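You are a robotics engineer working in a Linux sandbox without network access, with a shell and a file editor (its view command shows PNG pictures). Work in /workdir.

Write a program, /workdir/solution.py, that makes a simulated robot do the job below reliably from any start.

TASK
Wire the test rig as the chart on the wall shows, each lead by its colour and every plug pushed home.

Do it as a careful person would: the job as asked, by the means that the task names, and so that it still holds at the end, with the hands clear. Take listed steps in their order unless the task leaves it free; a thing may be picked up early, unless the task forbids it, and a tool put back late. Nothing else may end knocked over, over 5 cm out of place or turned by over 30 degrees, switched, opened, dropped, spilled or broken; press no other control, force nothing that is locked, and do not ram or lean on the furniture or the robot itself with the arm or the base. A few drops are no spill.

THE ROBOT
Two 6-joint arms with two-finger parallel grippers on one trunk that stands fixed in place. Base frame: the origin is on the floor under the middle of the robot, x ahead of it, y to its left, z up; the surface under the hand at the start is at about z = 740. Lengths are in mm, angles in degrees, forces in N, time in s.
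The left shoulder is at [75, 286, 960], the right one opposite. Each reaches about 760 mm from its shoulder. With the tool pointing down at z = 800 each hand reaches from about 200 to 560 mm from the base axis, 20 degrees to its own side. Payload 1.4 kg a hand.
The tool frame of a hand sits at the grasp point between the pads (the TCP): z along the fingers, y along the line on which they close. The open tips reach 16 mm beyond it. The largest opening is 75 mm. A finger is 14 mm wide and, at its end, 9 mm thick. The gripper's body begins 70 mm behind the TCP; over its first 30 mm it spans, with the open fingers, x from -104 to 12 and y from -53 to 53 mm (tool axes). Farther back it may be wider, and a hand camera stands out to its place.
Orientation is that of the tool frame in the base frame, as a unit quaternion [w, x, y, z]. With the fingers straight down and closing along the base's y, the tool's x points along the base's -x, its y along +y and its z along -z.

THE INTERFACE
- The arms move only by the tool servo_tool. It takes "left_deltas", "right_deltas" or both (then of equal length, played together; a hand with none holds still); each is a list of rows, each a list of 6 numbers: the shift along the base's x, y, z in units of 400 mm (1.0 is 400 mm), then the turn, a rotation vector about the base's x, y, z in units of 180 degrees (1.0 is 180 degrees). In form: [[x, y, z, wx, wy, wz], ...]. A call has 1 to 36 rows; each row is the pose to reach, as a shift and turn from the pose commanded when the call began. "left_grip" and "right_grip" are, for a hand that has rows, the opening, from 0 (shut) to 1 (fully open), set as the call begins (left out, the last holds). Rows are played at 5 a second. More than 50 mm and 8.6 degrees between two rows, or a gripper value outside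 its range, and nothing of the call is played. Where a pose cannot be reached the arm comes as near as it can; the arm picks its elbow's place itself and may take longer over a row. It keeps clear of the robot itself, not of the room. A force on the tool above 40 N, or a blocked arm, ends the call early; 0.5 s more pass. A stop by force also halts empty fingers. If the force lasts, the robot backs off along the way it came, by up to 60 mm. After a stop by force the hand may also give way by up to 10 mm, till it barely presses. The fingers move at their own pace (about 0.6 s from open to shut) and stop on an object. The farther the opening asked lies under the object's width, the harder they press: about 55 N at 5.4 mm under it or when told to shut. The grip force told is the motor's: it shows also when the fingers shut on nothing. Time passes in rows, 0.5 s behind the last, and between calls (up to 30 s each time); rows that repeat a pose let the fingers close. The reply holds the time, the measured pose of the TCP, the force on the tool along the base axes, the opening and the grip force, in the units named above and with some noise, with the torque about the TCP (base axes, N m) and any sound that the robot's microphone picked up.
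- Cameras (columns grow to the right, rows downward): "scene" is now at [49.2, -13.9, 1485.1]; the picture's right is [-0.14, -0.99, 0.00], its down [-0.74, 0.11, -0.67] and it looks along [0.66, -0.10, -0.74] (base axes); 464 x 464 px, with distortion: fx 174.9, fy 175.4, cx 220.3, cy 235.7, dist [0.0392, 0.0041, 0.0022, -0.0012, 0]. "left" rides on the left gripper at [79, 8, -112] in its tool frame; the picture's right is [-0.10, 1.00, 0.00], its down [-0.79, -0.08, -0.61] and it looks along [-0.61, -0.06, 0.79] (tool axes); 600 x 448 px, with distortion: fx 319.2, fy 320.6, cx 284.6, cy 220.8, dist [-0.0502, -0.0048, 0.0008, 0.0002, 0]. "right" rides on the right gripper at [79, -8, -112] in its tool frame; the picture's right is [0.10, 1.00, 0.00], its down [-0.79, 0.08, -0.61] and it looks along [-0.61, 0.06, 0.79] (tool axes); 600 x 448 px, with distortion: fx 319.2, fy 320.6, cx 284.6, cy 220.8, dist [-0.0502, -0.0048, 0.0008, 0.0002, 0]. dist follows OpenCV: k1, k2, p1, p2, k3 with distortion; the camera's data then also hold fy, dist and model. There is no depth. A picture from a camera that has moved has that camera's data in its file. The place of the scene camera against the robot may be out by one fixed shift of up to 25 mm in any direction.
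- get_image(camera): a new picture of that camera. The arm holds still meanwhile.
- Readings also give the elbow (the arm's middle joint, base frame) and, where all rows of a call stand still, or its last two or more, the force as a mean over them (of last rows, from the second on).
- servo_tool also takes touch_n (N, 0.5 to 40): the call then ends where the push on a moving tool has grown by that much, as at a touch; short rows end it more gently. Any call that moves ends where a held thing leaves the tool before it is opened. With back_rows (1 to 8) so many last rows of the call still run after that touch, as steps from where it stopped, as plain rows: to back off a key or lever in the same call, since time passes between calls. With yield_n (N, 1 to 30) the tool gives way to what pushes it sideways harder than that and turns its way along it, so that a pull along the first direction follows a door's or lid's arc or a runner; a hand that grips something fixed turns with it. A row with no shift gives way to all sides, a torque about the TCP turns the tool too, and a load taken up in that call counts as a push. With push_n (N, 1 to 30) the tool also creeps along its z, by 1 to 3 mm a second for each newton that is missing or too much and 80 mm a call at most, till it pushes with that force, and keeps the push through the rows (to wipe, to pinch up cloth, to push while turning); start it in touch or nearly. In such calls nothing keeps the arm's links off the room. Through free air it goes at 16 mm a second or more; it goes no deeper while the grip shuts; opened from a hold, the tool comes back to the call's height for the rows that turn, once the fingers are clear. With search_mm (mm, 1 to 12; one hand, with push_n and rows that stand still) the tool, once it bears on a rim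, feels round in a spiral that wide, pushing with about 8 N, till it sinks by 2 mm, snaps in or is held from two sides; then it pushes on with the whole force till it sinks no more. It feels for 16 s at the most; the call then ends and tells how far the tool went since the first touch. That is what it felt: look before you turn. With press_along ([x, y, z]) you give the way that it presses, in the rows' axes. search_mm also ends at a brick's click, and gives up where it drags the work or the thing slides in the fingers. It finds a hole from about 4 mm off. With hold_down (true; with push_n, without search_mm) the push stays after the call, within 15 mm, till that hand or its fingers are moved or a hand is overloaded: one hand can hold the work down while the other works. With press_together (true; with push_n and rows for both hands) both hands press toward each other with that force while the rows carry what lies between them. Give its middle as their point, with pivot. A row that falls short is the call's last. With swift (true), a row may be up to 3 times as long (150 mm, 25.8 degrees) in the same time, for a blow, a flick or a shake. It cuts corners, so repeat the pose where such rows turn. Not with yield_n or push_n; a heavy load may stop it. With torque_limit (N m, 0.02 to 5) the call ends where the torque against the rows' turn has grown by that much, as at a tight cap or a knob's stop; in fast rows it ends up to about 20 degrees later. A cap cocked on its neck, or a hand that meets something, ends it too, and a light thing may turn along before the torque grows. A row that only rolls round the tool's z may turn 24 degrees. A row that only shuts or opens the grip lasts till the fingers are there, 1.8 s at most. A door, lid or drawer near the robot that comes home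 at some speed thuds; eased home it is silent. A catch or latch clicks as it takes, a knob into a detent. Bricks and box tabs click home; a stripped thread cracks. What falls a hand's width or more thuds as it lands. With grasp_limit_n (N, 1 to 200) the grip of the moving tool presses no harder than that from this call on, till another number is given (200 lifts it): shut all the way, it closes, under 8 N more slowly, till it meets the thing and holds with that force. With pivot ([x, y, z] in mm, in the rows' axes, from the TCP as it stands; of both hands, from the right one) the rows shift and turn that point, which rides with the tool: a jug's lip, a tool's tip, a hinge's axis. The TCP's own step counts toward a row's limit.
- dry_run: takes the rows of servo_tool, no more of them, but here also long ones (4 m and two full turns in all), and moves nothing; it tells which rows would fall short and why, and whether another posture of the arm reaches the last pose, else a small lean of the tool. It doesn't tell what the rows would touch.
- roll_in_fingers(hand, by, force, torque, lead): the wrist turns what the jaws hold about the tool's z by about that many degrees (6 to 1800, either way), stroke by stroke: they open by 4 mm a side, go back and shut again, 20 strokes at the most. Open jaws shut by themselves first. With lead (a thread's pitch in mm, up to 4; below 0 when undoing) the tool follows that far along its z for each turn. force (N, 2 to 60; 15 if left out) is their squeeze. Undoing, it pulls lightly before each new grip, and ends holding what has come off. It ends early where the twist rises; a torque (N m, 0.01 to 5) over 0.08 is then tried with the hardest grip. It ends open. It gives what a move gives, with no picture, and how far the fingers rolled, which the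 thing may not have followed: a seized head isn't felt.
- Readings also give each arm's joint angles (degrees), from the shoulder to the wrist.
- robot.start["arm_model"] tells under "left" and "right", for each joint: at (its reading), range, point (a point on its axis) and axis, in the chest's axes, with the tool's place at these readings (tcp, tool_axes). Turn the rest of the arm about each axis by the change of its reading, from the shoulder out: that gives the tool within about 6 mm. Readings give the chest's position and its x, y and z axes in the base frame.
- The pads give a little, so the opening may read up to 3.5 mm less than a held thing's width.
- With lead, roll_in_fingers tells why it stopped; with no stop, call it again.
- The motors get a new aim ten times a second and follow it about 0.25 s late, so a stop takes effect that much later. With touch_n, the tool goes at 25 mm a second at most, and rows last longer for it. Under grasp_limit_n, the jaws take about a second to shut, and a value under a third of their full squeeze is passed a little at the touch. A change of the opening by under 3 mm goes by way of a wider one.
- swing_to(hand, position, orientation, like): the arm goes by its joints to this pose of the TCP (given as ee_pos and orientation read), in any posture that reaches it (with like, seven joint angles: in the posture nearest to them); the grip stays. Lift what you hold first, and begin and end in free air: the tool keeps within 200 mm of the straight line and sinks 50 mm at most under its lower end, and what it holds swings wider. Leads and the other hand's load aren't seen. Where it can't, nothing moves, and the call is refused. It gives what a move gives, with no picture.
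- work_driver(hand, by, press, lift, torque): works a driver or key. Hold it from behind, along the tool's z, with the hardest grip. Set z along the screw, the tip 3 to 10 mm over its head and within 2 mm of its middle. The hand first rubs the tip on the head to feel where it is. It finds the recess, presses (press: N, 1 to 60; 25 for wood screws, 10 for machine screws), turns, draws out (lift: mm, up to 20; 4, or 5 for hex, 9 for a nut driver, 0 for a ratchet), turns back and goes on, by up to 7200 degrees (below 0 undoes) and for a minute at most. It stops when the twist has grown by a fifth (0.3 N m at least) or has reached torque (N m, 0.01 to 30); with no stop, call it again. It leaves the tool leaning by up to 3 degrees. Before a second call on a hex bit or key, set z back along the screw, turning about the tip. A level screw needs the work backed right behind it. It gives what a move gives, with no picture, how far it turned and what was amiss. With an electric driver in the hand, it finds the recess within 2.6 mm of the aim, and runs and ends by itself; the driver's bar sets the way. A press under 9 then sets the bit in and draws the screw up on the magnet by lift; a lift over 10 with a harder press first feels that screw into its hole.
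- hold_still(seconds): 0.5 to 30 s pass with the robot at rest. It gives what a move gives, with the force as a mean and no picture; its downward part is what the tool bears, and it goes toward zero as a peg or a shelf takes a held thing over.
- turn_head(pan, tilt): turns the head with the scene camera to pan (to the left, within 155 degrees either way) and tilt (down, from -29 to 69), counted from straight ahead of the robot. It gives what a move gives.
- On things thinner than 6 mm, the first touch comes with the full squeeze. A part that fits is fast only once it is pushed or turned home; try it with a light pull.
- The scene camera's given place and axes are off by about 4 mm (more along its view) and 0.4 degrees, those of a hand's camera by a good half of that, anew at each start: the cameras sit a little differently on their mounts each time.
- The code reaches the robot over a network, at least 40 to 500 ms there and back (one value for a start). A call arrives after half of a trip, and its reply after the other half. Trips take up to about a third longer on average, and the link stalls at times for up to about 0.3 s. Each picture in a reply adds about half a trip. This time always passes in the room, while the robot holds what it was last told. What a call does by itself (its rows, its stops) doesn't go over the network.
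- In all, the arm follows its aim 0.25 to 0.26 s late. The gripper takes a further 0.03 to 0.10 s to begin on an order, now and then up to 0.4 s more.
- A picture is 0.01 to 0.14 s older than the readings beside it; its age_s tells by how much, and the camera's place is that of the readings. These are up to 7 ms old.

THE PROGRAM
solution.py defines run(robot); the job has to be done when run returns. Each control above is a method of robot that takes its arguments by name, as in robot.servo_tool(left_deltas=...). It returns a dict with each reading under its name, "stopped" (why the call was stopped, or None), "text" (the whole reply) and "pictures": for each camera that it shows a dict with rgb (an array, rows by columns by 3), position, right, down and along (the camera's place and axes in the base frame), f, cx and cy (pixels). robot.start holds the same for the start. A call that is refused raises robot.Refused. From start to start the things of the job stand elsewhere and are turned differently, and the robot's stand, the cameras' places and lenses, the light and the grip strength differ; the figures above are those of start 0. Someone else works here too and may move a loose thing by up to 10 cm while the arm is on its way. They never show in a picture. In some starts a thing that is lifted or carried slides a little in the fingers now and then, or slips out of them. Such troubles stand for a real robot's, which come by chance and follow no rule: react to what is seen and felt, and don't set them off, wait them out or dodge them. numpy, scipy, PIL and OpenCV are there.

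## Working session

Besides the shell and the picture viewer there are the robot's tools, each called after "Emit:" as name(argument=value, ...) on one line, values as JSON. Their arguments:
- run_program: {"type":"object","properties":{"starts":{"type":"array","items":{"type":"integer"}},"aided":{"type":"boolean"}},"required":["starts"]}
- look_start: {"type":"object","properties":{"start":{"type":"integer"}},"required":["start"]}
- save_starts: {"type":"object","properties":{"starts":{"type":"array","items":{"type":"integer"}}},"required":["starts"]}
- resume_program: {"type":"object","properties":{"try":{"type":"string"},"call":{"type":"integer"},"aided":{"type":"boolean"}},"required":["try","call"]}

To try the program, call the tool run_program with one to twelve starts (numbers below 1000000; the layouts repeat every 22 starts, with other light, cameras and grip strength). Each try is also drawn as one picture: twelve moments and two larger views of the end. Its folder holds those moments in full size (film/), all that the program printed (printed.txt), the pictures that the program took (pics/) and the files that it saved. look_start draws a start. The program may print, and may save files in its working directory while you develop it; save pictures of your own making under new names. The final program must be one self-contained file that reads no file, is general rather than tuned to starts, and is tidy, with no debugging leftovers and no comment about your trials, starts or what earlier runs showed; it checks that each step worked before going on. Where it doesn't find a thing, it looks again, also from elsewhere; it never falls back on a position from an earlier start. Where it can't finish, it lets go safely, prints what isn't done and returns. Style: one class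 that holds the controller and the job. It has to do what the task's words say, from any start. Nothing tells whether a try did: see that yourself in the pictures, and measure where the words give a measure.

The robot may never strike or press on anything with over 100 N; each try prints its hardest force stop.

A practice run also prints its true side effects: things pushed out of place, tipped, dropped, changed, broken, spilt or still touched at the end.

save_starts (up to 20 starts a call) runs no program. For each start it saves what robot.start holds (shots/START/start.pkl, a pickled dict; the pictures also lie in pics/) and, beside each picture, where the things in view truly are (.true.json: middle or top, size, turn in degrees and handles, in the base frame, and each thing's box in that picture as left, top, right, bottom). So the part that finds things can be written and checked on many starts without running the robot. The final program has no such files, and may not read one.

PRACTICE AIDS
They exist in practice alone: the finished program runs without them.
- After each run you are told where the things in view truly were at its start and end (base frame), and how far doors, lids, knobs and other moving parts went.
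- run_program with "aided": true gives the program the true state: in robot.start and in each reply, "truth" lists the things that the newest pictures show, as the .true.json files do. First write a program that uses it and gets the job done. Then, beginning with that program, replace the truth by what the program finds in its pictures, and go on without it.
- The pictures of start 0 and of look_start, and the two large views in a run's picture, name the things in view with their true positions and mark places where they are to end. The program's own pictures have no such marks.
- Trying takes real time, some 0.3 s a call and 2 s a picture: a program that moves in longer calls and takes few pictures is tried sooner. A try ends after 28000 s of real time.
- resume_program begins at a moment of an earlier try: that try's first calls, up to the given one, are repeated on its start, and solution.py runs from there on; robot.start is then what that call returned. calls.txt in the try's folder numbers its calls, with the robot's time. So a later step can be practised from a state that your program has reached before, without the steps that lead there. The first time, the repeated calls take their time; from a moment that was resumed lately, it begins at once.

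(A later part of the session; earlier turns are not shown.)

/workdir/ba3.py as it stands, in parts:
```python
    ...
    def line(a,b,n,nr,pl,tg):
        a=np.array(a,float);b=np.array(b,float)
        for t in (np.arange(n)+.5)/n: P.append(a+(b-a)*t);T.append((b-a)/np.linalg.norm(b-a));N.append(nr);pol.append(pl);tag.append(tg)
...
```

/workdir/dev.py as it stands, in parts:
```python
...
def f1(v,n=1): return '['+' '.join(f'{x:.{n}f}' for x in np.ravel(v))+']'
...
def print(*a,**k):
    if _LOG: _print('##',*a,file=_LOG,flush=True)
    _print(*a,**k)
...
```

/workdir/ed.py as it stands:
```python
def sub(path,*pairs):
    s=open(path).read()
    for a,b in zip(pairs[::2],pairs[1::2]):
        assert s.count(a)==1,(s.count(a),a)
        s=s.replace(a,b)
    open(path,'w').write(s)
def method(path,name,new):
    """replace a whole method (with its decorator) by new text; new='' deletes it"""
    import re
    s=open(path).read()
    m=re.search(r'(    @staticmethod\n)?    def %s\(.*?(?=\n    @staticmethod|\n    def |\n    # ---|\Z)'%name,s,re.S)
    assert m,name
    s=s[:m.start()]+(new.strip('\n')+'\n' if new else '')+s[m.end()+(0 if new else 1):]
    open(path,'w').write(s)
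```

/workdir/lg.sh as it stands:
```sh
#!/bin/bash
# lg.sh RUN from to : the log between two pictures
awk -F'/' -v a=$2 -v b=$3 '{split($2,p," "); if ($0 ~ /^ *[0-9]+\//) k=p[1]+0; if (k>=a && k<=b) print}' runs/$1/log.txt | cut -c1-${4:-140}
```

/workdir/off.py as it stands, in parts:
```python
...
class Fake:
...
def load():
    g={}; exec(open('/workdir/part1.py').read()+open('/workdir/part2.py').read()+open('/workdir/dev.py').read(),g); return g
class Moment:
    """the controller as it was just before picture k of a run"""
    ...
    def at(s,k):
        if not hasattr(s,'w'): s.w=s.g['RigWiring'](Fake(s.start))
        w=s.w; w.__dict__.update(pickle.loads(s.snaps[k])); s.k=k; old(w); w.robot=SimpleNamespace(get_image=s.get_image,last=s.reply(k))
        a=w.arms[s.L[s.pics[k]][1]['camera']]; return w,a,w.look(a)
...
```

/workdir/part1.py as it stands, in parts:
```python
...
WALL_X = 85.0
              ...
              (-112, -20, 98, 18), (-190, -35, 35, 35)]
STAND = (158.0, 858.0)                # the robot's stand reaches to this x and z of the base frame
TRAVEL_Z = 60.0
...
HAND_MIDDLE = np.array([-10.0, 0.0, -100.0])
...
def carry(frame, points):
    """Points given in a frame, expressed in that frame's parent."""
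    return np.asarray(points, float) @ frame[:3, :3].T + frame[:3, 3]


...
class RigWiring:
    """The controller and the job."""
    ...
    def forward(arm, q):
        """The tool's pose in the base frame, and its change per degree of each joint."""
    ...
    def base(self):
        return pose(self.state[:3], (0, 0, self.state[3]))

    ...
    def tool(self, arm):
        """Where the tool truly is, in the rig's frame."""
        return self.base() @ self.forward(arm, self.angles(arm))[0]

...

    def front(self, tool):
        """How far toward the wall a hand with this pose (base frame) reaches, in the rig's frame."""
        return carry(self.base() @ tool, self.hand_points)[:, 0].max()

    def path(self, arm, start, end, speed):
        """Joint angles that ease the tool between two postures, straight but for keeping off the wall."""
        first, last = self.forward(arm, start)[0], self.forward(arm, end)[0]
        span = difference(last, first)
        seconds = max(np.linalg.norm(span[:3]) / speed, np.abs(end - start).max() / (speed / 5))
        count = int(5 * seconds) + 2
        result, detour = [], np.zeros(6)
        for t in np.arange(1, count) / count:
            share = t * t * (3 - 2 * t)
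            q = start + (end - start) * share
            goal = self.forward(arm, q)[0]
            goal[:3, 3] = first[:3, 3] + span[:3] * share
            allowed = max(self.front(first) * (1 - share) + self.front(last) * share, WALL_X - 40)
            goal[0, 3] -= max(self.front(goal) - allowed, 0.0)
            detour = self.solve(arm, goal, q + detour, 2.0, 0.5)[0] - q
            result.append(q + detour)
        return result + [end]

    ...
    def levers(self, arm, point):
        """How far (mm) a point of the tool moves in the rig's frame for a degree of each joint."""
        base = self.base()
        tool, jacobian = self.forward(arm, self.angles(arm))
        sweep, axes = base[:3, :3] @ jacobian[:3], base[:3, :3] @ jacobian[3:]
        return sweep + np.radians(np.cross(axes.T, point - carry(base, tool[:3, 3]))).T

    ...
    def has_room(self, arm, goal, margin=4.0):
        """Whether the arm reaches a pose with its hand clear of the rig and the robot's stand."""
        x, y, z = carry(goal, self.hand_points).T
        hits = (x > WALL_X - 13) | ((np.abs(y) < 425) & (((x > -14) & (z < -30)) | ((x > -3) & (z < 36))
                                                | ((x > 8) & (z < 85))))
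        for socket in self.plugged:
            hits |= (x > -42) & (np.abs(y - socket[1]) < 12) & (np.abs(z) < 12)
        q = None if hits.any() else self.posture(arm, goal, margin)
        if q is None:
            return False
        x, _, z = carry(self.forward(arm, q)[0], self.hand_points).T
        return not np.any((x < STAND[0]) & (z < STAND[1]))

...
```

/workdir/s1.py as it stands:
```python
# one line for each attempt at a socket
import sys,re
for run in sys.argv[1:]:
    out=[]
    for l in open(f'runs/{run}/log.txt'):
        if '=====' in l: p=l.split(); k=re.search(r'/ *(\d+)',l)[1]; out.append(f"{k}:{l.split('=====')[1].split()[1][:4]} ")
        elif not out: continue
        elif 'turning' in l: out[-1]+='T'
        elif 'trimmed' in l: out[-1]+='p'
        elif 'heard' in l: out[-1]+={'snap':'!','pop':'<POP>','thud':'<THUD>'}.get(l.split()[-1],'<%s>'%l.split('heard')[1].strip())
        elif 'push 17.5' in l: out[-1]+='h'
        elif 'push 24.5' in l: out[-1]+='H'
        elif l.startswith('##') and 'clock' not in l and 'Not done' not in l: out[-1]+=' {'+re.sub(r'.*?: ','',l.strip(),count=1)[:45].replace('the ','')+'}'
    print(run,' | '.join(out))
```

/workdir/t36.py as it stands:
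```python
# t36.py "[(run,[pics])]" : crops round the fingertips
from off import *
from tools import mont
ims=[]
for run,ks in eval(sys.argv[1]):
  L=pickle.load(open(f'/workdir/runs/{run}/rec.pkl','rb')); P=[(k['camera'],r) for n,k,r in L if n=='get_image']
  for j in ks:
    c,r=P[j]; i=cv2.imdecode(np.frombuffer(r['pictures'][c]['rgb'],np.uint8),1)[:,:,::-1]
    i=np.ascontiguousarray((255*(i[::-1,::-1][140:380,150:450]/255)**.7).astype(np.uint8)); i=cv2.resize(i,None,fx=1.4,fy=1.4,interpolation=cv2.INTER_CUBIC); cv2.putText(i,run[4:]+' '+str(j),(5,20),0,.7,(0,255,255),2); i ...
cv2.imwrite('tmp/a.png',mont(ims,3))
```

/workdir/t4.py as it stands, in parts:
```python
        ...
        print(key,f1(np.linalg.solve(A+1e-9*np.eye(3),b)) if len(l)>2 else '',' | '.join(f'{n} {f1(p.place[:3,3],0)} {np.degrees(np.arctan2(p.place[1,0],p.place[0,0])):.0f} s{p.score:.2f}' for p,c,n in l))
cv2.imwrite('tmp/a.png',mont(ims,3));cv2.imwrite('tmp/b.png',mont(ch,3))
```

```bash
cd /workdir && cat > tmp/e1.py <<'EOF'
from ed import *
sub('part1.py','''    def front(self, tool):
        """How far toward the wall a hand with this pose (base frame) reaches, in the rig's frame."""
        return carry(self.base() @ tool, self.hand_points)[:, 0].max()

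''','',
'''            allowed = max(self.front(first) * (1 - share) + self.front(last) * share, WALL_X - 40)
            goal[0, 3] -= max(self.front(goal) - allowed, 0.0)
''','''            fronts = [carry(self.base() @ tool, HAND_BOX)[:, 0].max() for tool in (first, goal, last)]
            allowed = max(fronts[0] * (1 - share) + fronts[2] * share, WALL_X - 35)
            goal[0, 3] -= max(fronts[1] - allowed, 0.0)
''',
'''STAND = (''','''HAND_BOX = list(itertools.product((-104, 12), (-53, 53), (-70, -100)))
STAND = (''',
'''        hits = (x > WALL_X - 13) | ((np.abs(y) < 425) & (((x > -14) & (z < -30)) | ((x > -3) & (z < 36))
                                                | ((x > 8) & (z < 85))))
''','''        hits = (np.abs(y) < 425) & (((x > -14) & (z < -30)) | ((x > -3) & (z < 36)) | ((x > 8) & (z < 85)))
        hits |= max(x.max(), carry(goal, HAND_BOX)[:, 0].max()) > WALL_X - 13
''')
EOF
PYTHONPATH=. python tmp/e1.py; ./lg.sh 023_start8 58 78 150
```

```text
 194/ 58   at 12 [-78.0 36.8 -34.0] -28 0.86 miss [-0.2 -1.7 8.9]
 196/ 59   at 0 [-78.3 36.8 -34.1] -27 0.78 miss [3.2 -2.7 5.8]
## yellow plug for B: the fingers did not get around the yellow plug
 198/ 59 ===== red BATTERY clock 378.6 real 527
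 200/ 60 seen red [-268 314] [('[-268 312]', 98, np.float64(1.11))]
 200/ 60 turning red
 202/ 61   with left hold [2 15 -12] to [-120 342] 40
 204/ 62   hover [-270.4 311.3 -37.1] 99 1.16 0.86
 206/ 63   at 14 [-269.5 312.0 -36.3] 99 0.68 miss [2.1 2.6 12.2]
 208/ 64   at 0 [-270.0 312.3 -36.4] 99 0.87 miss [0.2 0.4 1.5]
 209/ 64   width 11.4 51.8
 215/ 65 seen red [-120 342] [('[-119 342]', 39, np.float64(0.96))]
 215/ 65 taking red left [0 -45 0]
 217/ 66   hover [-115.8 344.7 -36.8] 43 1.03 0.82
 219/ 67   at 14 [-115.1 345.9 -35.7] 43 0.81 miss [-2.1 -0.9 13.9]
 221/ 68   at 0 [-115.0 346.1 -35.7] 43 0.82 miss [0.8 -1.5 1.7]
 222/ 68   width 10.8 52.5
 225/ 69   rig 0.6 254 [0.8 -0.5] [-1.3 0.8 -0.7 0.1 0.2 -0.0]
 227/ 70   rig 0.73 245 [0.0 0.1 0.3 0.0 -0.0 -0.0]
 227/ 70   held 0.92 47 [-0.1 1.0 -2.0]
 227/ 70   before [-4.7 -1.3 4.0]
 229/ 70   push 0.0 [1.0 -1.1 4.4] T[481 221 786] -89.0 92
 233/ 70   trimmed [0.5 -0.9 1.5] T[481 221 784] -90.0 91
 234/ 70   push 3.5 [3.2 -1.2 3.7] T[484 221 786] -90.0 92
 235/ 70   push 3.5 [7.4 0.6 -1.3] T[489 222 782] -89.0 90
 236/ 70   heard snap
 236/ 70   push 17.5 [12.9 0.5 -0.9] T[494 222 782] -89.0 90
 237/ 70   push 3.5 [13.2 -0.3 -0.6] T[494 222 782] -89.0 90
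 241/ 71   gap BATTERY [(0.1, 0.59), (1.4, 0.55), (3.2, 0.46), (6.4, 0.5), (10.1, 0.45)] cover 1.0 rig 0.94 T[494 222 782] -89.0 90
 241/ 71   inspect BATTERY [0 0 80] 0.94 220 [-0.6 0.5 -0.9 0.1 0.2 0.0]
 241/ 71 ===== red POWER clock 463.7 real 626
 243/ 72 seen red [-169 57] [('[-196 106]', -106, np.float64(1.1))]
 243/ 72 taking red left [0 -45 0]
 245/ 73   hover [-197.9 106.6 -35.5] -108 0.96 0.51
 247/ 74   at 14 [-198.4 104.9 -34.4] -107 0.73 miss [-2.2 1.6 14.0]
 249/ 75   at 0 [-199.1 104.7 -33.2] -107 0.71 miss [-0.3 -0.6 -0.0]
 250/ 75   width 10.6 51.9
 253/ 76   rig 0.87 666 [-0.2 0.0] [0.1 0.4 0.0 0.0 0.0 0.0]
 255/ 77   rig 0.79 505 [0.1 -0.0 -0.2 0.0 -0.0 -0.0]
 255/ 77   held 0.84 39 [-0.1 -0.2 -0.4]
 255/ 77   before [-5.6 0.5 2.5]
 256/ 77   push 0.0 [0.3 0.6 4.2] T[483 -30 786] -91.0 91
 257/ 77   trimmed [-0.1 0.1 3.6] T[483 -30 785] -91.0 91
 258/ 77   push 3.5 [1.6 2.1 3.6] T[485 -29 786] -91.0 91
 259/ 77   push 3.5 [5.8 2.1 0.1] T[488 -29 782] -91.0 89
 260/ 77   heard snap
 260/ 77   push 17.5 [11.3 1.7 0.6] T[494 -29 782] -91.0 89
 261/ 77   push 3.5 [11.5 1.3 0.6] T[494 -29 782] -91.0 89
 265/ 78   gap POWER [(0.3, 0.57), (0.6, 0.65), (3.9, 0.36), (6.7, 0.41), (10.3, 0.44)] cover 0.98 rig 0.79 T[494 -30 782] -91.0 89
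 265/ 78   inspect POWER [-10 -12 -80] 0.79 219 [1.0 -0.1 1.5 -0.1 -0.3 -0.0]
 265/ 78 ===== white CAMERA clock 517.6 real 703
## white plug for CAMERA: the arm was stopped: stopped in row 10 (left hand): the arm was blocked; the commanded pose is now the measured one
 269/ 78 ===== white CAMERA clock 525.6 real 710
```

```bash
cd /workdir && python s1.py $(ls runs | grep ^023)
```

```text
023_start0 13:SONA p!h | 20:A p!h | 27:JOYS p!h | 34:B p!h | 41:BATT p!h | 48:POWE p!hhH | 57:SPEA p!hhH | 66:SOUN p!h | 73:CAME p!h | 80:USB p!h | 87:SERV p!h | 94:D p!h {## All plugs are home.}
023_start10 13:SONA  {arm was stopped: stopped in row 17 (right} | 14:SONA  {arm was stopped: stopped in row 17 (right} | 15:A p!h | 26:JOYS p!h | 33:B  {fingers did not get around yellow plu} | 41:B pppppp {yellow plug did not go into B} | 61:BATT p!h | 69:POWE p!h | 76:SPEA phH {plug is not home} | 85:SPEA p!hhH | 100:SOUN p!hhH {plug does not go in} | 108:SOUN  | 109:CAME p!h | 116:USB p!h | 123:SERV p!h | 138:D  {no loose green plug was found} | 147:D  {no loose green plug was found} | 156:SONA <POP>phH!h | 166:B p!h | 173:D  {arm was stopped: stopped in row 13 (left } | 173:D  {no loose green plug was found} {arm was stopped: stopped in row 12 (left }
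023_start2 13:SONA p!h | 20:A p!h | 28:JOYS p!h | 35:B p!h | 43:BATT p!hhH | 53:POWE p!hhH | 62:SPEA p!h | 69:SOUN p!h | 76:CAME p!h | 83:USB p!h | 90:SERV p!h | 97:D p!h {arm was stopped: stopped in row 20 (left } {## All plugs are home.}
023_start3 13:JOYS p!h | 20:B p!h | 27:SONA  {arm was stopped: stopped in row 20 (right} | 28:SONA  {arm was stopped: stopped in row 21 (right} | 29:A  {fingers did not get around blue plug} | 37:A  {fingers did not get around blue plug} | 45:BATT Tp!h | 57:POWE p!h | 67:SPEA p!hhH {plug is not home} | 76:SPEA hH {plug is not home} | 79:SOUN p!h | 86:CAME p!h | 93:USB p!h | 100:SERV p!h | 107:D p!h | 114:SONA  {arm was stopped: stopped in row 21 (right} | 115:SONA  {arm was stopped: stopped in row 18 (right} | 116:A  {fingers did not get around blue plug} | 124:A  {fingers did not get around blue plug} | 132:SPEA hH {arm was stopped: stopped in row 19 (left }
023_start4 13:SONA p!h | 20:A p!h | 27:JOYS p!h | 34:B p!h | 41:BATT TphH!h | 55:POWE p!hhH | 64:SPEA  {arm was stopped: stopped in row 10 (left } | 64:SPEA p!hhH | 73:SOUN p!h | 80:CAME pp!h | 89:USB p!h | 97:SERV p!h | 104:D p!h {arm was stopped: stopped in row 16 (left }
023_start8 13:SONA p!h | 20:A p!h | 27:JOYS p!h | 34:B pppppp {yellow plug did not go into B} | 51:B  {fingers did not get around yellow plu} | 59:BATT Tp!h | 71:POWE p!h | 78:CAME  {arm was stopped: stopped in row 10 (left } | 78:CAME p!h | 85:USB p!h | 92:SPEA p!hhH {plug is not home} | 101:SPEA hH | 104:SOUN phH!h | 113:SERV p!h | 120:D p!h | 127:B p!h {arm was stopped: stopped in row 12 (left } {## All plugs are home.}
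```

```bash
cd /workdir && ./lg.sh 023_start8 34 58 150; ./lg.sh 023_start8 127 134 150
```

```text
 110/ 34   gap JOYSTICK [(0.3, 0.93), (0.6, 0.78), (3.1, 0.61), (7.0, 0.55), (10.4, 0.48)] cover 1.0 rig 0.66 T[495 140 783] -90.0 88
 110/ 34   inspect JOYSTICK [0 0 80] 0.66 216 [-1.0 0.1 -0.1 -0.2 0.3 0.4]
 110/ 34 ===== yellow B clock 226.9 real 287
 112/ 35 seen yellow [-151 65] [('[-150 66]', -100, np.float64(1.07))]
 112/ 35 taking yellow left [0 -45 0]
 114/ 36   hover [-152.7 65.2 -35.4] -100 1.13 0.91
 116/ 37   at 14 [-151.7 65.0 -34.0] -100 0.87 miss [-1.2 -1.1 12.4]
 118/ 38   at 0 [-151.3 65.3 -33.3] -100 0.88 miss [0.9 -0.1 0.4]
 119/ 38   width 15.6 51.2
 122/ 39   rig 0.95 662 [-1.8 1.0] [-0.0 0.1 0.8 0.0 -0.1 0.0]
 124/ 40   rig 0.93 604 [-0.1 0.1 0.4 0.0 -0.0 0.0]
 124/ 40   held 0.9 73 [0.1 -0.4 0.1]
 124/ 40   before [-6.0 -0.4 2.5]
 125/ 40   push 0.0 [0.6 -0.4 4.9] T[482 -110 787] -91.0 91
 125/ 40   trimmed [0.6 -0.4 4.9] T[482 -110 787] -91.0 91
 126/ 40   push 3.5 [2.0 0.7 5.8] T[483 -110 788] -91.0 91
 127/ 40   push 3.5 [2.5 -0.7 1.0] T[483 -112 784] -92.0 90
 129/ 41   rig 0.95 790 [0.0 0.0] [0.0 -0.7 0.0 -0.1 -0.0 0.0]
 131/ 42   rig 0.91 592 [0.1 0.3 -0.0 0.1 -0.0 0.0]
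 131/ 42   held 0.85 65 [0.1 0.0 0.1]
 131/ 42   before [-5.7 -0.3 2.7]
 132/ 42   push 0.0 [1.5 0.4 5.8] T[482 -110 788] -90.0 91
 132/ 42   trimmed [1.5 0.4 5.8] T[482 -110 788] -90.0 91
 133/ 42   push 3.5 [2.2 1.2 5.7] T[483 -110 788] -91.0 91
 134/ 42   push 3.5 [2.4 0.5 1.9] T[483 -111 785] -91.0 90
 136/ 43   rig 0.95 781 [0.0 0.0] [0.0 -0.2 0.2 -0.0 -0.0 0.0]
 138/ 44   rig 0.92 592 [-0.0 0.4 0.1 0.1 -0.0 0.0]
 138/ 44   held 1.0 80 [0.3 -0.1 0.0]
 138/ 44   before [-4.5 0.8 3.8]
 139/ 44   push 0.0 [1.1 -0.1 6.4] T[482 -110 788] -90.0 91
 142/ 44   trimmed [0.1 0.7 5.1] T[481 -109 787] -91.0 91
 143/ 44   push 3.5 [2.0 1.5 5.2] T[483 -109 788] -90.0 91
 144/ 44   push 3.5 [2.7 0.6 2.6] T[483 -111 785] -91.0 91
 146/ 45   rig 0.93 773 [0.0 0.0] [-0.1 -0.3 0.2 -0.0 -0.0 0.0]
 148/ 46   rig 0.91 600 [0.0 0.5 -0.1 0.1 0.0 0.1]
 148/ 46   held 0.95 72 [0.0 -0.0 -0.1]
 148/ 46   before [-4.7 -1.4 4.1]
 149/ 46   push 0.0 [1.4 -1.1 6.9] T[482 -111 788] -90.0 92
 149/ 46   trimmed [1.4 -1.1 6.9] T[482 -111 788] -90.0 92
 150/ 46   push 3.5 [2.1 0.7 6.5] T[483 -110 789] -90.0 92
 151/ 46   push 3.5 [3.1 -0.1 3.1] T[483 -111 785] -91.0 91
 153/ 47   rig 0.94 781 [0.0 0.0] [0.0 -0.7 0.4 -0.1 -0.0 -0.1]
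 155/ 48   rig 0.92 588 [-0.1 0.5 -0.0 0.1 0.0 0.1]
 155/ 48   held 0.95 72 [-0.0 -0.0 -0.1]
 155/ 48   again [-4.6 1.2 6.5]
 157/ 49   before [-4.2 0.2 8.0]
 159/ 49   push 0.0 [0.7 1.5 7.3] T[481 -109 789] -90.0 92
 163/ 49   trimmed [1.8 1.6 6.9] T[483 -108 789] -90.0 92
 164/ 49   push 3.5 [2.1 2.9 6.8] T[483 -108 789] -90.0 92
 165/ 49   push 3.5 [2.7 1.9 2.4] T[483 -110 785] -91.0 92
 167/ 50   rig 0.91 753 [0.0 0.0] [-0.0 -0.2 0.3 -0.1 -0.0 0.0]
 169/ 51   rig 0.93 627 [0.0 0.0 0.3 0.0 -0.0 -0.0]
 169/ 51   held 0.96 83 [0.4 -1.6 6.6]
 169/ 51   before [-4.5 -3.2 0.3]
 171/ 51   push 0.0 [-0.0 -2.1 5.1] T[480 -112 792] -90.0 92
 171/ 51   trimmed [-0.0 -2.1 5.1] T[480 -112 792] -90.0 92
 172/ 51   push 3.5 [2.7 -1.1 6.8] T[483 -112 794] -90.0 92
 173/ 51   push 3.5 [3.0 -1.1 3.8] T[483 -113 791] -90.0 92
## yellow plug for B: the yellow plug did not go into B
 180/ 51 ===== yellow B clock 354.8 real 492
 182/ 52 seen yellow [-90 39] [('[-77 38]', -27, np.float64(1.0))]
 182/ 52 taking yellow left [0 -45 0]
 184/ 53   hover [-79.7 38.1 -34.2] -28 1.07 0.86
 186/ 54   at 14 [-79.1 37.4 -34.1] -28 0.87 miss [0.4 -0.3 15.7]
 188/ 55   at 0 [-79.1 36.7 -34.5] -28 0.82 miss [3.0 0.6 5.8]
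 190/ 56   at 12 [-78.6 37.0 -34.2] -28 0.78 miss [-0.5 1.5 7.7]
 192/ 57   at 0 [-78.6 36.8 -34.6] -28 0.81 miss [2.1 -1.3 6.2]
 194/ 58   at 12 [-78.0 36.8 -34.0] -28 0.86 miss [-0.2 -1.7 8.9]
 457/127   gap D [(-0.0, 0.84), (0.2, 0.79), (4.4, 0.69), (7.5, 0.72), (9.6, 0.61)] cover 0.96 rig 0.87 T[495 -190 782] -89.0 90
 457/127   inspect D [0 0 80] 0.87 238 [1.3 1.5 1.6 0.2 -0.4 0.1]
 457/127 ===== yellow B clock 944.9 real 1237
 460/128 seen yellow [-77 38] [('[-77 38]', -30, np.float64(1.01))]
 460/128 taking yellow left [0 -45 0]
 462/129   hover [-77.9 37.4 -35.2] -30 1.09 0.89
 464/130   at 14 [-78.5 36.0 -34.1] -30 0.78 miss [0.3 1.4 14.4]
 466/131   at 0 [-79.2 36.3 -33.5] -29 0.77 miss [-0.0 -0.2 -0.5]
 467/131   width 16.0 51.7
 470/132   rig 0.88 524 [0.0 0.0] [-0.1 -0.2 -0.0 0.0 -0.0 0.0]
 472/133   rig 0.93 458 [-0.0 0.1 0.2 0.0 -0.0 0.0]
 472/133   held 0.86 72 [0.1 -0.8 2.0]
 472/133   before [-5.2 -0.1 1.9]
 473/133   push 0.0 [-0.1 -1.3 3.7] T[481 -111 787] -91.0 89
 477/133   trimmed [0.6 -0.1 3.2] T[482 -109 786] -91.0 89
 478/133   push 3.5 [1.4 2.1 3.3] T[483 -109 787] -91.0 89
 479/133   push 3.5 [8.7 1.5 -0.3] T[489 -109 783] -91.0 87
 480/133   heard snap
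 480/133   push 17.5 [14.9 1.2 -0.4] T[495 -110 783] -91.0 87
 481/133   push 3.5 [15.3 0.9 -0.4] T[495 -110 783] -91.0 87
 485/134   gap B [(-0.5, 0.78), (0.4, 0.63), (2.9, 0.48), (6.7, 0.4), (10.4, 0.36)] cover 0.99 rig 0.77 T[495 -110 783] -90.0 88
 485/134   inspect B [-20 -23 -78] 0.77 107 [1.8 -0.2 1.9 -0.2 -0.3 0.1]
## Stopped: the arm was stopped: stopped in row 12 (left hand): the arm was blocked; the commanded pose is now the measured one
## All plugs are home.
## clock 1017.4 calls 490 pics 135 real 1333
```

```bash
cd /workdir && cat > t39.py <<'EOF'
from off import *
g=load(); globals().update(g)
run=sys.argv[1]; M=Moment(run,g)
for k in eval(sys.argv[2]):
    w,a,v=M.at(k); t=w.tool(a)
    print(k,'q',f1(a.q),'aim-q',f1(a.aim-a.q,2),'sag',f1(a.sag,2),'tcp',f1(t[:3,3]),'z/deg',f1(w.levers(a,t[:3,3])[2]))
EOF
python t39.py 023_start8 "list(range(36,60))+[129,130,131,132,133]"
```

```text
36 q [43.5 36.8 102.7 9.3 54.8 -46.1] aim-q [-0.26 0.72 0.58 -0.59 -0.20 -0.40] sag [0.05 0.04 -0.16 0.17 0.00 0.09] tcp [-147.3 81.3 26.1] z/deg [0.0 -7.7 -5.0 -1.4 -1.1 0.0]
37 q [43.6 41.9 104.1 3.0 54.7 -46.6] aim-q [-0.30 0.65 0.52 -0.70 -0.55 -0.41] sag [0.05 0.02 -0.12 0.09 0.00 0.09] tcp [-149.6 82.2 -11.5] z/deg [0.0 -7.7 -4.6 -1.4 -1.1 0.0]
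38 q [43.6 43.9 104.2 0.5 54.5 -46.2] aim-q [-0.23 0.68 0.58 -0.50 -0.12 0.11] sag [0.05 0.01 -0.12 0.06 0.00 0.09] tcp [-148.8 80.4 -22.8] z/deg [0.0 -7.7 -4.5 -1.4 -1.1 0.0]
39 q [56.1 54.8 74.9 17.7 127.3 46.7] aim-q [-0.32 0.68 -0.39 -0.45 -0.27 -0.02] sag [0.05 0.06 -0.18 0.01 0.00 0.09] tcp [-69.2 37.8 4.2] z/deg [0.0 -9.2 -5.4 -1.5 1.1 0.0]
40 q [54.0 56.2 69.8 20.4 126.2 44.6] aim-q [-0.20 0.91 -0.88 0.25 -0.11 -0.08] sag [0.04 0.07 -0.21 0.00 0.00 0.07] tcp [-47.6 40.0 13.6] z/deg [0.0 -9.5 -5.6 -1.6 1.0 0.0]
41 q [56.4 55.1 75.1 18.2 127.6 46.9] aim-q [0.34 -1.12 0.65 -0.81 0.61 0.40] sag [0.06 -0.01 -0.16 -0.08 0.05 0.07] tcp [-70.6 41.4 -1.1] z/deg [0.0 -9.2 -5.4 -1.4 1.1 -0.0]
42 q [54.0 56.2 69.8 20.3 126.4 44.7] aim-q [-0.16 0.75 -0.85 0.24 -0.11 -0.14] sag [0.06 -0.00 -0.21 -0.06 0.05 0.03] tcp [-47.3 40.2 13.2] z/deg [0.0 -9.5 -5.6 -1.6 1.0 0.0]
43 q [56.4 55.2 74.8 18.3 127.6 46.8] aim-q [0.43 -1.28 0.93 -1.02 0.79 0.52] sag [0.09 -0.08 -0.13 -0.14 0.12 0.04] tcp [-70.1 41.3 -0.8] z/deg [0.0 -9.2 -5.4 -1.4 1.1 -0.0]
44 q [54.0 56.1 69.9 20.3 126.7 44.5] aim-q [-0.12 0.55 -0.34 -0.20 -0.28 -0.10] sag [0.09 -0.08 -0.05 -0.22 0.12 0.02] tcp [-46.5 41.3 14.3] z/deg [0.0 -9.4 -5.6 -1.6 1.1 -0.0]
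45 q [56.6 54.9 75.3 17.9 128.1 46.7] aim-q [0.31 -1.15 0.69 -0.82 0.39 0.57] sag [0.08 -0.16 0.01 -0.30 0.08 0.04] tcp [-70.7 41.5 0.2] z/deg [0.0 -9.1 -5.4 -1.5 1.1 -0.0]
46 q [54.1 56.2 69.8 20.0 126.7 44.4] aim-q [-0.09 0.73 -0.82 0.40 -0.16 0.22] sag [0.09 -0.14 -0.02 -0.25 0.09 0.08] tcp [-46.7 39.4 14.4] z/deg [0.0 -9.5 -5.6 -1.6 1.1 -0.0]
47 q [56.4 54.9 75.4 17.8 127.9 47.0] aim-q [0.40 -1.17 0.57 -0.55 0.47 0.46] sag [0.11 -0.22 0.01 -0.27 0.10 0.16] tcp [-70.1 41.6 -0.1] z/deg [0.0 -9.2 -5.4 -1.5 1.1 -0.0]
48 q [53.9 55.4 70.6 19.9 126.5 44.4] aim-q [-0.10 0.86 -0.64 0.06 -0.21 0.11] sag [0.12 -0.22 0.00 -0.28 0.11 0.16] tcp [-46.8 41.8 16.7] z/deg [0.0 -9.4 -5.6 -1.6 1.0 0.0]
49 q [53.9 55.4 70.4 20.0 126.4 44.4] aim-q [-0.10 0.90 -0.44 0.09 -0.12 0.10] sag [0.12 -0.22 0.01 -0.28 0.11 0.16] tcp [-46.1 40.5 18.2] z/deg [0.0 -9.5 -5.7 -1.6 1.0 0.0]
50 q [56.6 54.8 75.6 17.8 127.8 46.9] aim-q [0.27 -1.03 0.25 -0.42 0.49 0.58] sag [0.10 -0.26 -0.05 -0.26 0.11 0.18] tcp [-71.7 41.2 0.1] z/deg [0.0 -9.1 -5.4 -1.5 1.1 -0.0]
51 q [54.2 56.4 69.0 20.8 126.6 44.7] aim-q [-0.16 0.67 -0.68 0.27 -0.17 0.23] sag [0.10 -0.21 -0.09 -0.20 0.15 0.22] tcp [-46.7 37.1 15.6] z/deg [0.0 -9.5 -5.6 -1.6 1.0 0.0]
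52 q [66.1 41.3 48.9 76.5 110.4 64.7] aim-q [0.33 1.43 -1.96 1.18 -0.46 0.74] sag [0.12 -0.09 -0.33 0.10 0.12 0.25] tcp [-226.3 32.8 188.6] z/deg [0.0 -7.8 -4.8 -0.5 0.3 0.0]
53 q [54.3 42.4 94.9 -2.2 110.0 20.8] aim-q [-0.17 0.67 0.92 -0.78 -0.00 -0.14] sag [0.12 -0.06 -0.25 0.02 0.12 0.25] tcp [-89.9 41.9 27.8] z/deg [0.0 -9.0 -5.9 -2.2 0.5 0.0]
54 q [54.2 46.4 97.3 -8.7 109.3 19.8] aim-q [-0.12 0.64 0.59 -0.55 -0.16 -0.20] sag [0.12 -0.06 -0.20 -0.03 0.12 0.19] tcp [-93.1 44.7 -8.3] z/deg [0.0 -8.9 -5.6 -2.2 0.5 0.0]
55 q [54.1 48.2 97.4 -11.2 109.4 19.7] aim-q [0.05 1.05 0.42 -0.14 -0.16 -0.23] sag [0.12 0.02 -0.20 -0.00 0.12 0.19] tcp [-90.5 43.6 -18.7] z/deg [0.0 -9.0 -5.5 -2.3 0.5 0.0]
56 q [54.5 47.6 97.0 -9.0 110.0 20.2] aim-q [0.48 -1.09 -0.61 0.42 0.35 0.35] sag [0.12 -0.06 -0.20 0.03 0.12 0.19] tcp [-92.6 46.0 -16.3] z/deg [0.0 -8.9 -5.5 -2.2 0.5 -0.0]
57 q [54.7 48.3 97.0 -10.7 110.2 20.3] aim-q [0.26 1.16 -0.61 -0.03 0.25 0.56] sag [0.12 0.02 -0.20 0.07 0.12 0.19] tcp [-91.9 42.2 -18.4] z/deg [0.0 -9.0 -5.5 -2.3 0.5 0.0]
58 q [54.8 47.6 96.7 -9.0 109.9 20.5] aim-q [0.16 -1.03 -0.54 0.69 -0.23 0.36] sag [0.12 -0.06 -0.20 0.15 0.12 0.19] tcp [-93.3 43.0 -14.9] z/deg [0.0 -8.9 -5.5 -2.2 0.5 0.0]
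59 q [54.3 48.5 96.7 -10.7 109.5 20.0] aim-q [-0.25 1.00 0.55 0.00 -0.23 -0.15] sag [0.12 0.02 -0.20 0.18 0.12 0.19] tcp [-91.1 40.6 -18.3] z/deg [0.0 -9.0 -5.5 -2.3 0.5 0.0]
129 q [53.9 42.1 96.4 -3.8 107.5 17.7] aim-q [-0.45 0.70 0.72 -0.74 -0.37 -0.34] sag [0.06 0.12 -0.22 0.05 -0.03 -0.04] tcp [-90.6 44.8 24.9] z/deg [0.0 -8.9 -5.8 -2.3 0.4 0.0]
130 q [53.6 46.6 97.6 -9.5 107.8 17.5] aim-q [-0.31 0.81 0.62 -0.79 0.35 -0.30] sag [0.06 0.13 -0.18 -0.03 -0.03 -0.04] tcp [-91.5 45.2 -9.6] z/deg [0.0 -8.9 -5.6 -2.3 0.4 -0.0]
131 q [54.2 48.7 97.5 -11.5 108.3 18.1] aim-q [0.25 0.85 -0.72 -0.33 0.57 0.58] sag [0.06 0.14 -0.18 -0.05 -0.03 -0.04] tcp [-93.4 44.1 -23.8] z/deg [0.0 -8.9 -5.4 -2.2 0.4 -0.0]
132 q [56.0 55.0 75.0 17.5 127.4 46.7] aim-q [-0.10 0.47 -0.30 -0.19 -0.08 -0.01] sag [0.06 0.07 -0.13 -0.04 -0.03 -0.04] tcp [-68.3 39.3 1.6] z/deg [0.0 -9.2 -5.4 -1.5 1.1 0.0]
133 q [54.0 56.1 70.2 19.9 126.1 44.2] aim-q [-0.08 1.05 -1.04 0.52 0.03 0.31] sag [0.08 0.13 -0.21 0.02 -0.03 0.04] tcp [-47.2 40.4 13.1] z/deg [0.0 -9.4 -5.6 -1.6 1.0 -0.0]
```

```bash
cd /workdir && python t36.py "[('023_start8',[53,54,55,56,129,131])]"
```

```text
(no output)
```

```bash
cd /workdir && cat > t40.py <<'EOF'
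from off import *
import os
g=load(); globals().update(g)
import matplotlib; matplotlib.use('Agg'); import matplotlib.pyplot as plt
fig,ax=plt.subplots(2,3,figsize=(16,9)); ax=ax.ravel()
for ci,run in enumerate(sorted(r for r in os.listdir('runs') if r.startswith('023'))):
    M=Moment(run,g); w=RigWiring(Fake(M.start)); D={'left':[],'right':[]}
    for k in sorted(M.snaps):
        if k<2: continue
        s=pickle.loads(M.snaps[k]); a=s['arms'][M.L[M.pics[k]][1]['camera']]
        tool,J=w.forward(a,a.q); lever=np.degrees(J[2])+np.cross(J[3:].T,tool[:3,:3]@HAND_MIDDLE)[:,2]
        D[a.hand].append(np.r_[a.aim-a.q,lever,a.q])
    for h,m in (('left','o'),('right','x')):
        d=np.array(D[h])
        for j in range(6): ax[j].scatter(d[:,6+j] if j else d[:,12],d[:,j],marker=m,s=12,color='C%d'%ci); ax[j].set_ylim(-2,2); ax[j].grid(True)
plt.tight_layout(); plt.savefig('tmp/b.png',dpi=80)
EOF
python t40.py
```

```text
Traceback (most recent call last):
  File "/workdir/t40.py", line 4, in <module>
    import matplotlib; matplotlib.use('Agg'); import matplotlib.pyplot as plt
    ^^^^^^^^^^^^^^^^^
ModuleNotFoundError: No module named 'matplotlib'
```

```bash
cd /workdir && cat > t40.py <<'EOF'
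from off import *
import os
g=load(); globals().update(g)
im=np.full((900,1500,3),255,np.uint8); cols=[(0,0,0),(255,0,0),(0,160,0),(0,0,255),(200,0,200),(0,160,200)]
R=[(-60,70),(-600,-100),(-400,0),(-130,30),(-80,80),(-20,20)]
for j in range(6):
    x0,y0=500*(j%3),450*(j//3)
    for v in np.arange(-2,2.1,.5): cv2.line(im,(x0+10,int(y0+225-v*100)),(x0+490,int(y0+225-v*100)),(120,120,120) if v%1==0 else (220,220,220))
    cv2.putText(im,f'j{j} {R[j]}',(x0+20,y0+20),0,.6,(0,0,0))
for ci,run in enumerate(sorted(r for r in os.listdir('runs') if r.startswith('023'))):
    M=Moment(run,g); w=RigWiring(Fake(M.start))
    for k in sorted(M.snaps):
        if k<2: continue
        s=pickle.loads(M.snaps[k]); a=s['arms'][M.L[M.pics[k]][1]['camera']]
        tool,J=w.forward(a,a.q); lever=np.degrees(J[2])+np.cross(J[3:].T,tool[:3,:3]@HAND_MIDDLE)[:,2]; lever[0]=a.q[0]
        for j in range(6):
            p=(int(500*(j%3)+10+480*(lever[j]-R[j][0])/(R[j][1]-R[j][0])),int(450*(j//3)+225-100*np.clip((a.aim-a.q)[j],-2.2,2.2)))
            cv2.circle(im,p,2,cols[ci],-1 if a.hand=='left' else 1)
cv2.imwrite('tmp/b.png',im)
EOF
python t40.py
```

```text
(no output)
```

View /workdir/tmp/b.png

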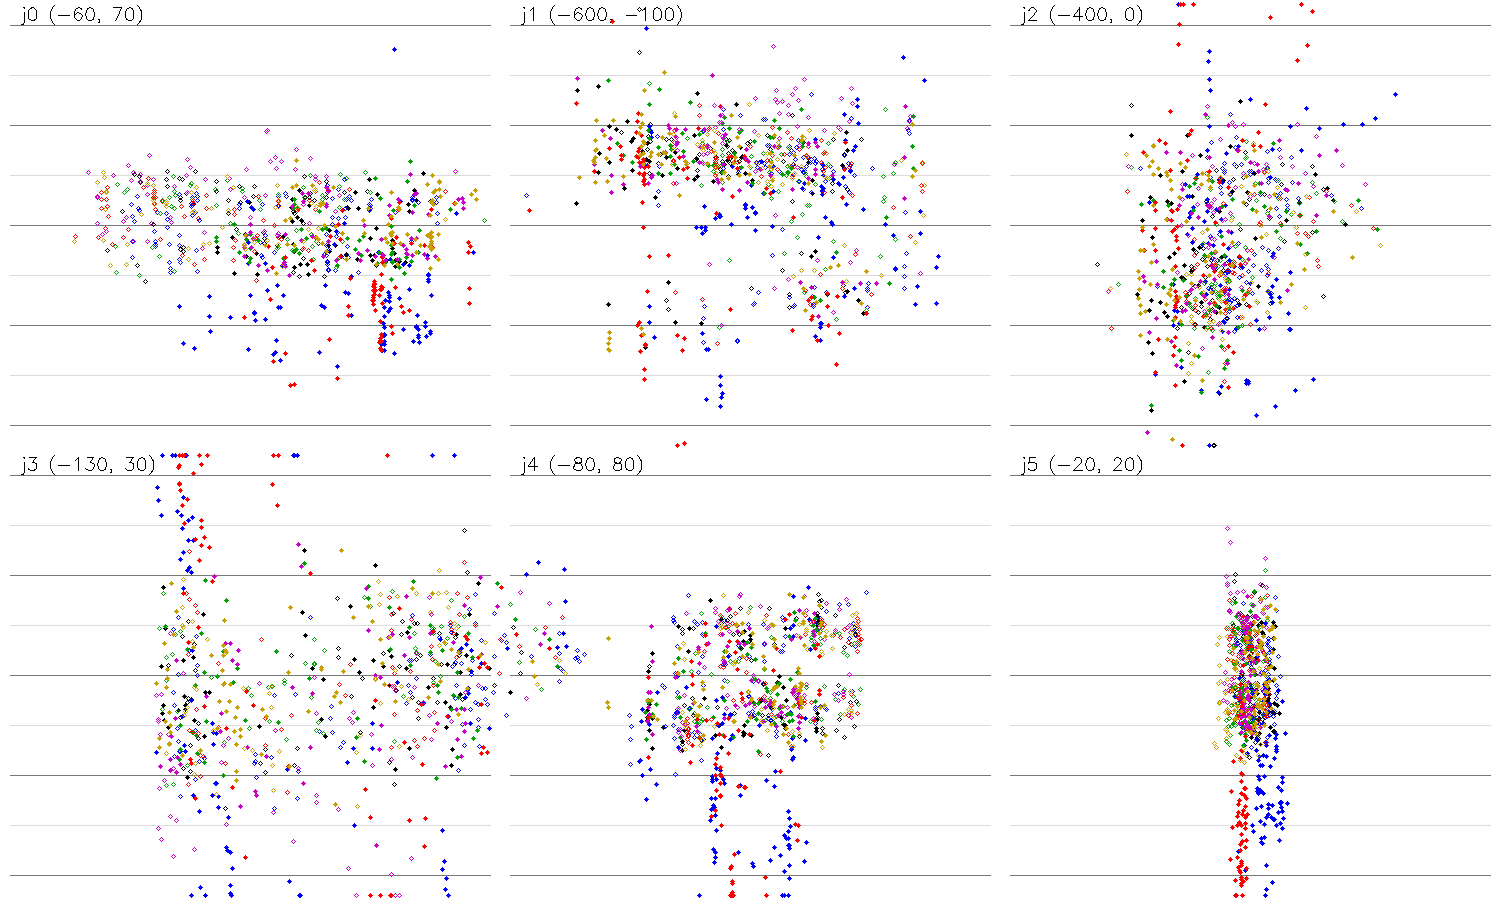

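```bash
cd /workdir && ./lg.sh 023_start4 49 55 170; echo; ./lg.sh 023_start8 106 113 170; echo; ./lg.sh 023_start10 78 85 170; echo; ./lg.sh 023_start10 156 166 170
```

```text
 152/ 49   at 14 [-113.8 343.4 -36.1] 37 0.9 miss [-2.3 -0.6 11.7]
 154/ 50   at 0 [-114.3 343.4 -35.8] 37 0.89 miss [0.2 0.1 1.1]
 155/ 50   width 10.7 60.1
 158/ 51   rig 0.66 262 [0.5 -0.8] [-0.8 0.9 -0.9 0.1 0.2 0.0]
 160/ 52   rig 0.71 245 [0.4 0.1 0.3 0.1 -0.1 -0.1]
 160/ 52   held 0.81 45 [-0.1 0.0 0.2]
 160/ 52   before [-4.8 -1.3 2.9]
 163/ 52   push 0.0 [0.8 -0.9 5.6] T[478 221 788] -90.0 90
 164/ 52   trimmed [2.5 -0.4 5.8] T[479 222 789] -90.0 90
 165/ 52   push 3.5 [6.9 0.2 9.3] T[484 222 792] -90.0 91
 166/ 52   push 3.5 [10.6 0.6 -0.9] T[488 222 782] -90.0 89
 167/ 52   push 17.5 [14.2 1.0 -0.2] T[492 222 782] -90.0 89
 168/ 52   push 24.5 [14.1 0.4 -0.8] T[492 222 782] -90.0 89
 169/ 52   push 3.5 [14.7 0.4 -0.2] T[492 222 782] -90.0 89
 173/ 53   gap BATTERY [(1.7, 0.63), (2.0, 0.78), (3.4, 0.73), (7.1, 0.43), (9.8, 0.45)] cover 1.0 rig 0.87 T[492 222 782] -90.0 89
 173/ 53   inspect BATTERY [0 0 80] 0.87 205 [-0.3 0.9 -0.6 0.1 0.1 0.1]
 177/ 54   width 10.9 60.4
 178/ 54   push 3.5 [7.5 -0.6 -0.5] T[492 221 782] -88.0 90
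 179/ 54   heard snap
 179/ 54   push 17.5 [10.5 1.1 -0.4] T[494 222 782] -90.0 90
 180/ 54   push 3.5 [10.8 1.0 0.3] T[494 222 782] -90.0 90
 184/ 55   gap BATTERY [(0.2, 0.66), (1.1, 0.62), (3.1, 0.49), (7.0, 0.37), (9.9, 0.36)] cover 1.0 rig 0.91 T[494 222 782] -90.0 90
 184/ 55   inspect BATTERY [0 0 80] 0.91 215 [-0.1 0.9 -0.2 0.1 0.1 0.1]
 184/ 55 ===== red POWER clock 399.3 real 508

 377/106   hover [-119.4 -82.2 -34.9] 77 0.95 0.74
 379/107   at 14 [-120.2 -82.9 -33.6] 78 0.96 miss [1.9 1.3 13.1]
 381/108   at 0 [-120.1 -83.9 -33.7] 78 0.92 miss [0.4 -0.6 2.1]
 382/108   width 11.0 52.1
 385/109   rig 0.9 702 [0.0 0.0] [2.1 -0.2 -0.4 -0.2 -0.1 -0.0]
 387/110   rig 0.86 603 [0.3 -0.1 0.2 -0.1 -0.1 -0.0]
 387/110   held 0.88 55 [-0.3 -1.3 0.6]
 387/110   before [-4.5 0.0 2.5]
 388/110   push 0.0 [2.0 -0.6 4.3] 
 391/110   trimmed [2.4 0.3 4.2] 
 392/110   push 3.5 [5.9 0.1 7.0] 
 393/110   push 3.5 [13.0 -0.2 -3.4] 
 394/110   push 17.5 [18.1 -0.4 -3.0] 
 395/110   push 24.5 [18.1 -0.9 -3.5] 
 396/110   push 3.5 [18.6 -0.9 -2.6] 
 400/111   gap SOUND [(-0.8, 0.42), (2.7, 0.57), (3.0, 0.54), (7.0, 0.47), (9.4, 0.28)] cover 1.0 rig 0.83 
 400/111   inspect SOUND [0 0 80] 0.83 224 [0.9 2.2 0.7 0.3 -0.3 0.1]
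 404/112   width 11.3 52.3
 405/112   push 3.5 [11.0 0.5 -0.3] 
 406/112   heard snap
 406/112   push 17.5 [13.5 -0.2 -0.0] 
 407/112   push 3.5 [14.2 0.0 0.5] 
 411/113   gap SOUND [(0.5, 0.61), (0.8, 0.55), (4.6, 0.37), (7.1, 0.47), (10.0, 0.33)] cover 0.99 rig 0.78 
 411/113   inspect SOUND [0 0 80] 0.78 211 [0.7 2.5 0.6 0.3 -0.2 0.1]
 411/113 ===== green SERVO clock 840.5 real 1103

 268/ 78   hover [-48.8 -406.9 -37.1] -87 0.97 0.58
 270/ 79   at 14 [-47.5 -407.4 -37.9] -86 0.58 miss [-1.2 0.6 15.2]
 272/ 80   at 0 [-47.6 -409.6 -38.3] -85 0.67 miss [-2.7 -1.2 -0.0]
 273/ 80   width 10.4 50.2
 276/ 81   rig 0.5 258 [-4.0 -3.8] [-0.3 -3.5 -3.7 0.2 0.7 -0.8]
 278/ 82   rig 0.57 273 [-0.1 -0.8 -0.2 0.1 0.0 -0.3]
 278/ 82   held 0.86 45 [-0.0 0.1 -0.2]
 278/ 82   before [-3.7 0.2 2.5]
 279/ 82   push 0.0 [1.8 0.5 3.8] 
 283/ 82   trimmed [1.9 -0.5 3.8] 
 284/ 82   push 3.5 [2.5 0.3 4.1] 
 285/ 82   push 3.5 [4.1 1.0 -6.2] 
 286/ 82   push 17.5 [7.9 0.5 -16.3] 
 287/ 82   push 24.5 [13.0 -0.2 -23.2] 
 288/ 82   push 3.5 [12.7 -0.9 -23.3] 
 292/ 83   gap SPEAKER [(0.7, 0.25), (2.3, 0.24), (2.4, 0.26), (8.2, 0.34), (10.2, 0.33)] cover 0.0 rig 0.61 
 292/ 83   inspect SPEAKER [0 0 80] 0.61 196 [2.8 -0.7 2.0 -0.1 -0.6 -0.0]
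 294/ 84   gap SPEAKER [(1.5, 0.27), (1.7, 0.17), (3.5, 0.21), (7.2, 0.15), (11.3, 0.3)] cover 0.16 rig 0.87 
 294/ 84   inspect SPEAKER [0 0 -80] 0.87 233 [0.7 -0.9 -0.5 -0.2 -0.1 0.2]
 296/ 85   gap SPEAKER [(1.1, 0.13), (1.3, 0.23), (3.2, 0.13), (6.8, 0.15), (10.8, 0.29)] cover 0.0 rig 0.75 
 296/ 85   inspect SPEAKER [10 -12 80] 0.75 296 [2.3 0.5 1.4 -0.1 -0.5 0.3]
## purple plug for SPEAKER: the plug is not home
 298/ 85 ===== purple SPEAKER clock 659.5 real 842

 518/156 seen green [-238 330] []
## green plug for D: no loose green plug was found
 520/156 ===== blue SONAR clock 1150.5 real 1432
 522/157 seen blue [-93 282] [('[-71 307]', 44, np.float64(0.92))]
 522/157 taking blue left [0 -45 0]
 524/158   hover [-67.0 312.0 -35.0] 47 0.82 0.7
 526/159   at 14 [-69.2 311.0 -35.7] 46 0.76 miss [0.2 3.0 12.1]
 528/160   at 0 [-69.2 311.0 -35.7] 46 None miss [-1.5 3.9 0.1]
 529/160   width 15.5 49.8
 532/161   rig 0.87 395 [0.0 0.0] [-1.7 -2.2 -0.3 -0.3 0.2 -0.5]
 534/162   rig 0.87 420 [-0.2 -0.3 0.2 0.0 0.0 -0.2]
 534/162   held 0.58 58 [0.0 -5.2 1.9]
 534/162   again [-12.4 34.0 -10.2]
 536/163   before [-13.1 33.5 -6.1]
 541/163   heard pop
 541/163   push 0.0 [1.0 11.2 4.0] T[428 168 794] -94.0 84
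 543/163   trimmed [-2.4 0.1 3.7] T[425 159 794] -96.0 83
 544/163   push 3.5 [4.6 3.7 8.6] T[432 161 799] -95.0 85
 545/163   push 3.5 [7.7 3.5 -6.5] T[435 160 785] -95.0 84
 546/163   push 17.5 [14.7 3.1 -7.0] T[442 160 784] -96.0 84
 547/163   push 24.5 [15.3 3.5 -7.2] T[443 160 784] -95.0 84
 548/163   push 3.5 [16.4 4.3 -6.7] T[443 160 784] -95.0 84
 552/164   gap SONAR [(0.0, 0.44), (2.2, 0.54), (2.6, 0.52), (6.8, 0.39), (9.7, 0.27)] cover 0.99 rig 0.74 T[443 160 783] -95.0 88
 552/164   inspect SONAR [0 0 80] 0.74 231 [1.2 1.2 0.2 -0.1 -0.0 0.6]
 556/165   width 15.7 50.1
 557/165   push 3.5 [10.6 1.1 -0.2] T[443 158 782] -91.0 89
 558/165   heard snap
 558/165   push 17.5 [13.5 0.6 -0.4] T[445 158 782] -90.0 89
 559/165   push 3.5 [13.9 -0.5 0.3] T[445 158 782] -90.0 89
 563/166   gap SONAR [(-0.5, 0.83), (0.3, 0.78), (4.2, 0.58), (7.0, 0.56), (10.2, 0.62)] cover 0.99 rig 0.7 T[445 158 782] -90.0 89
 563/166   inspect SONAR [0 0 80] 0.7 216 [1.0 1.0 -0.1 -0.1 -0.0 0.5]
 563/166 ===== yellow B clock 1250.1 real 1653
```

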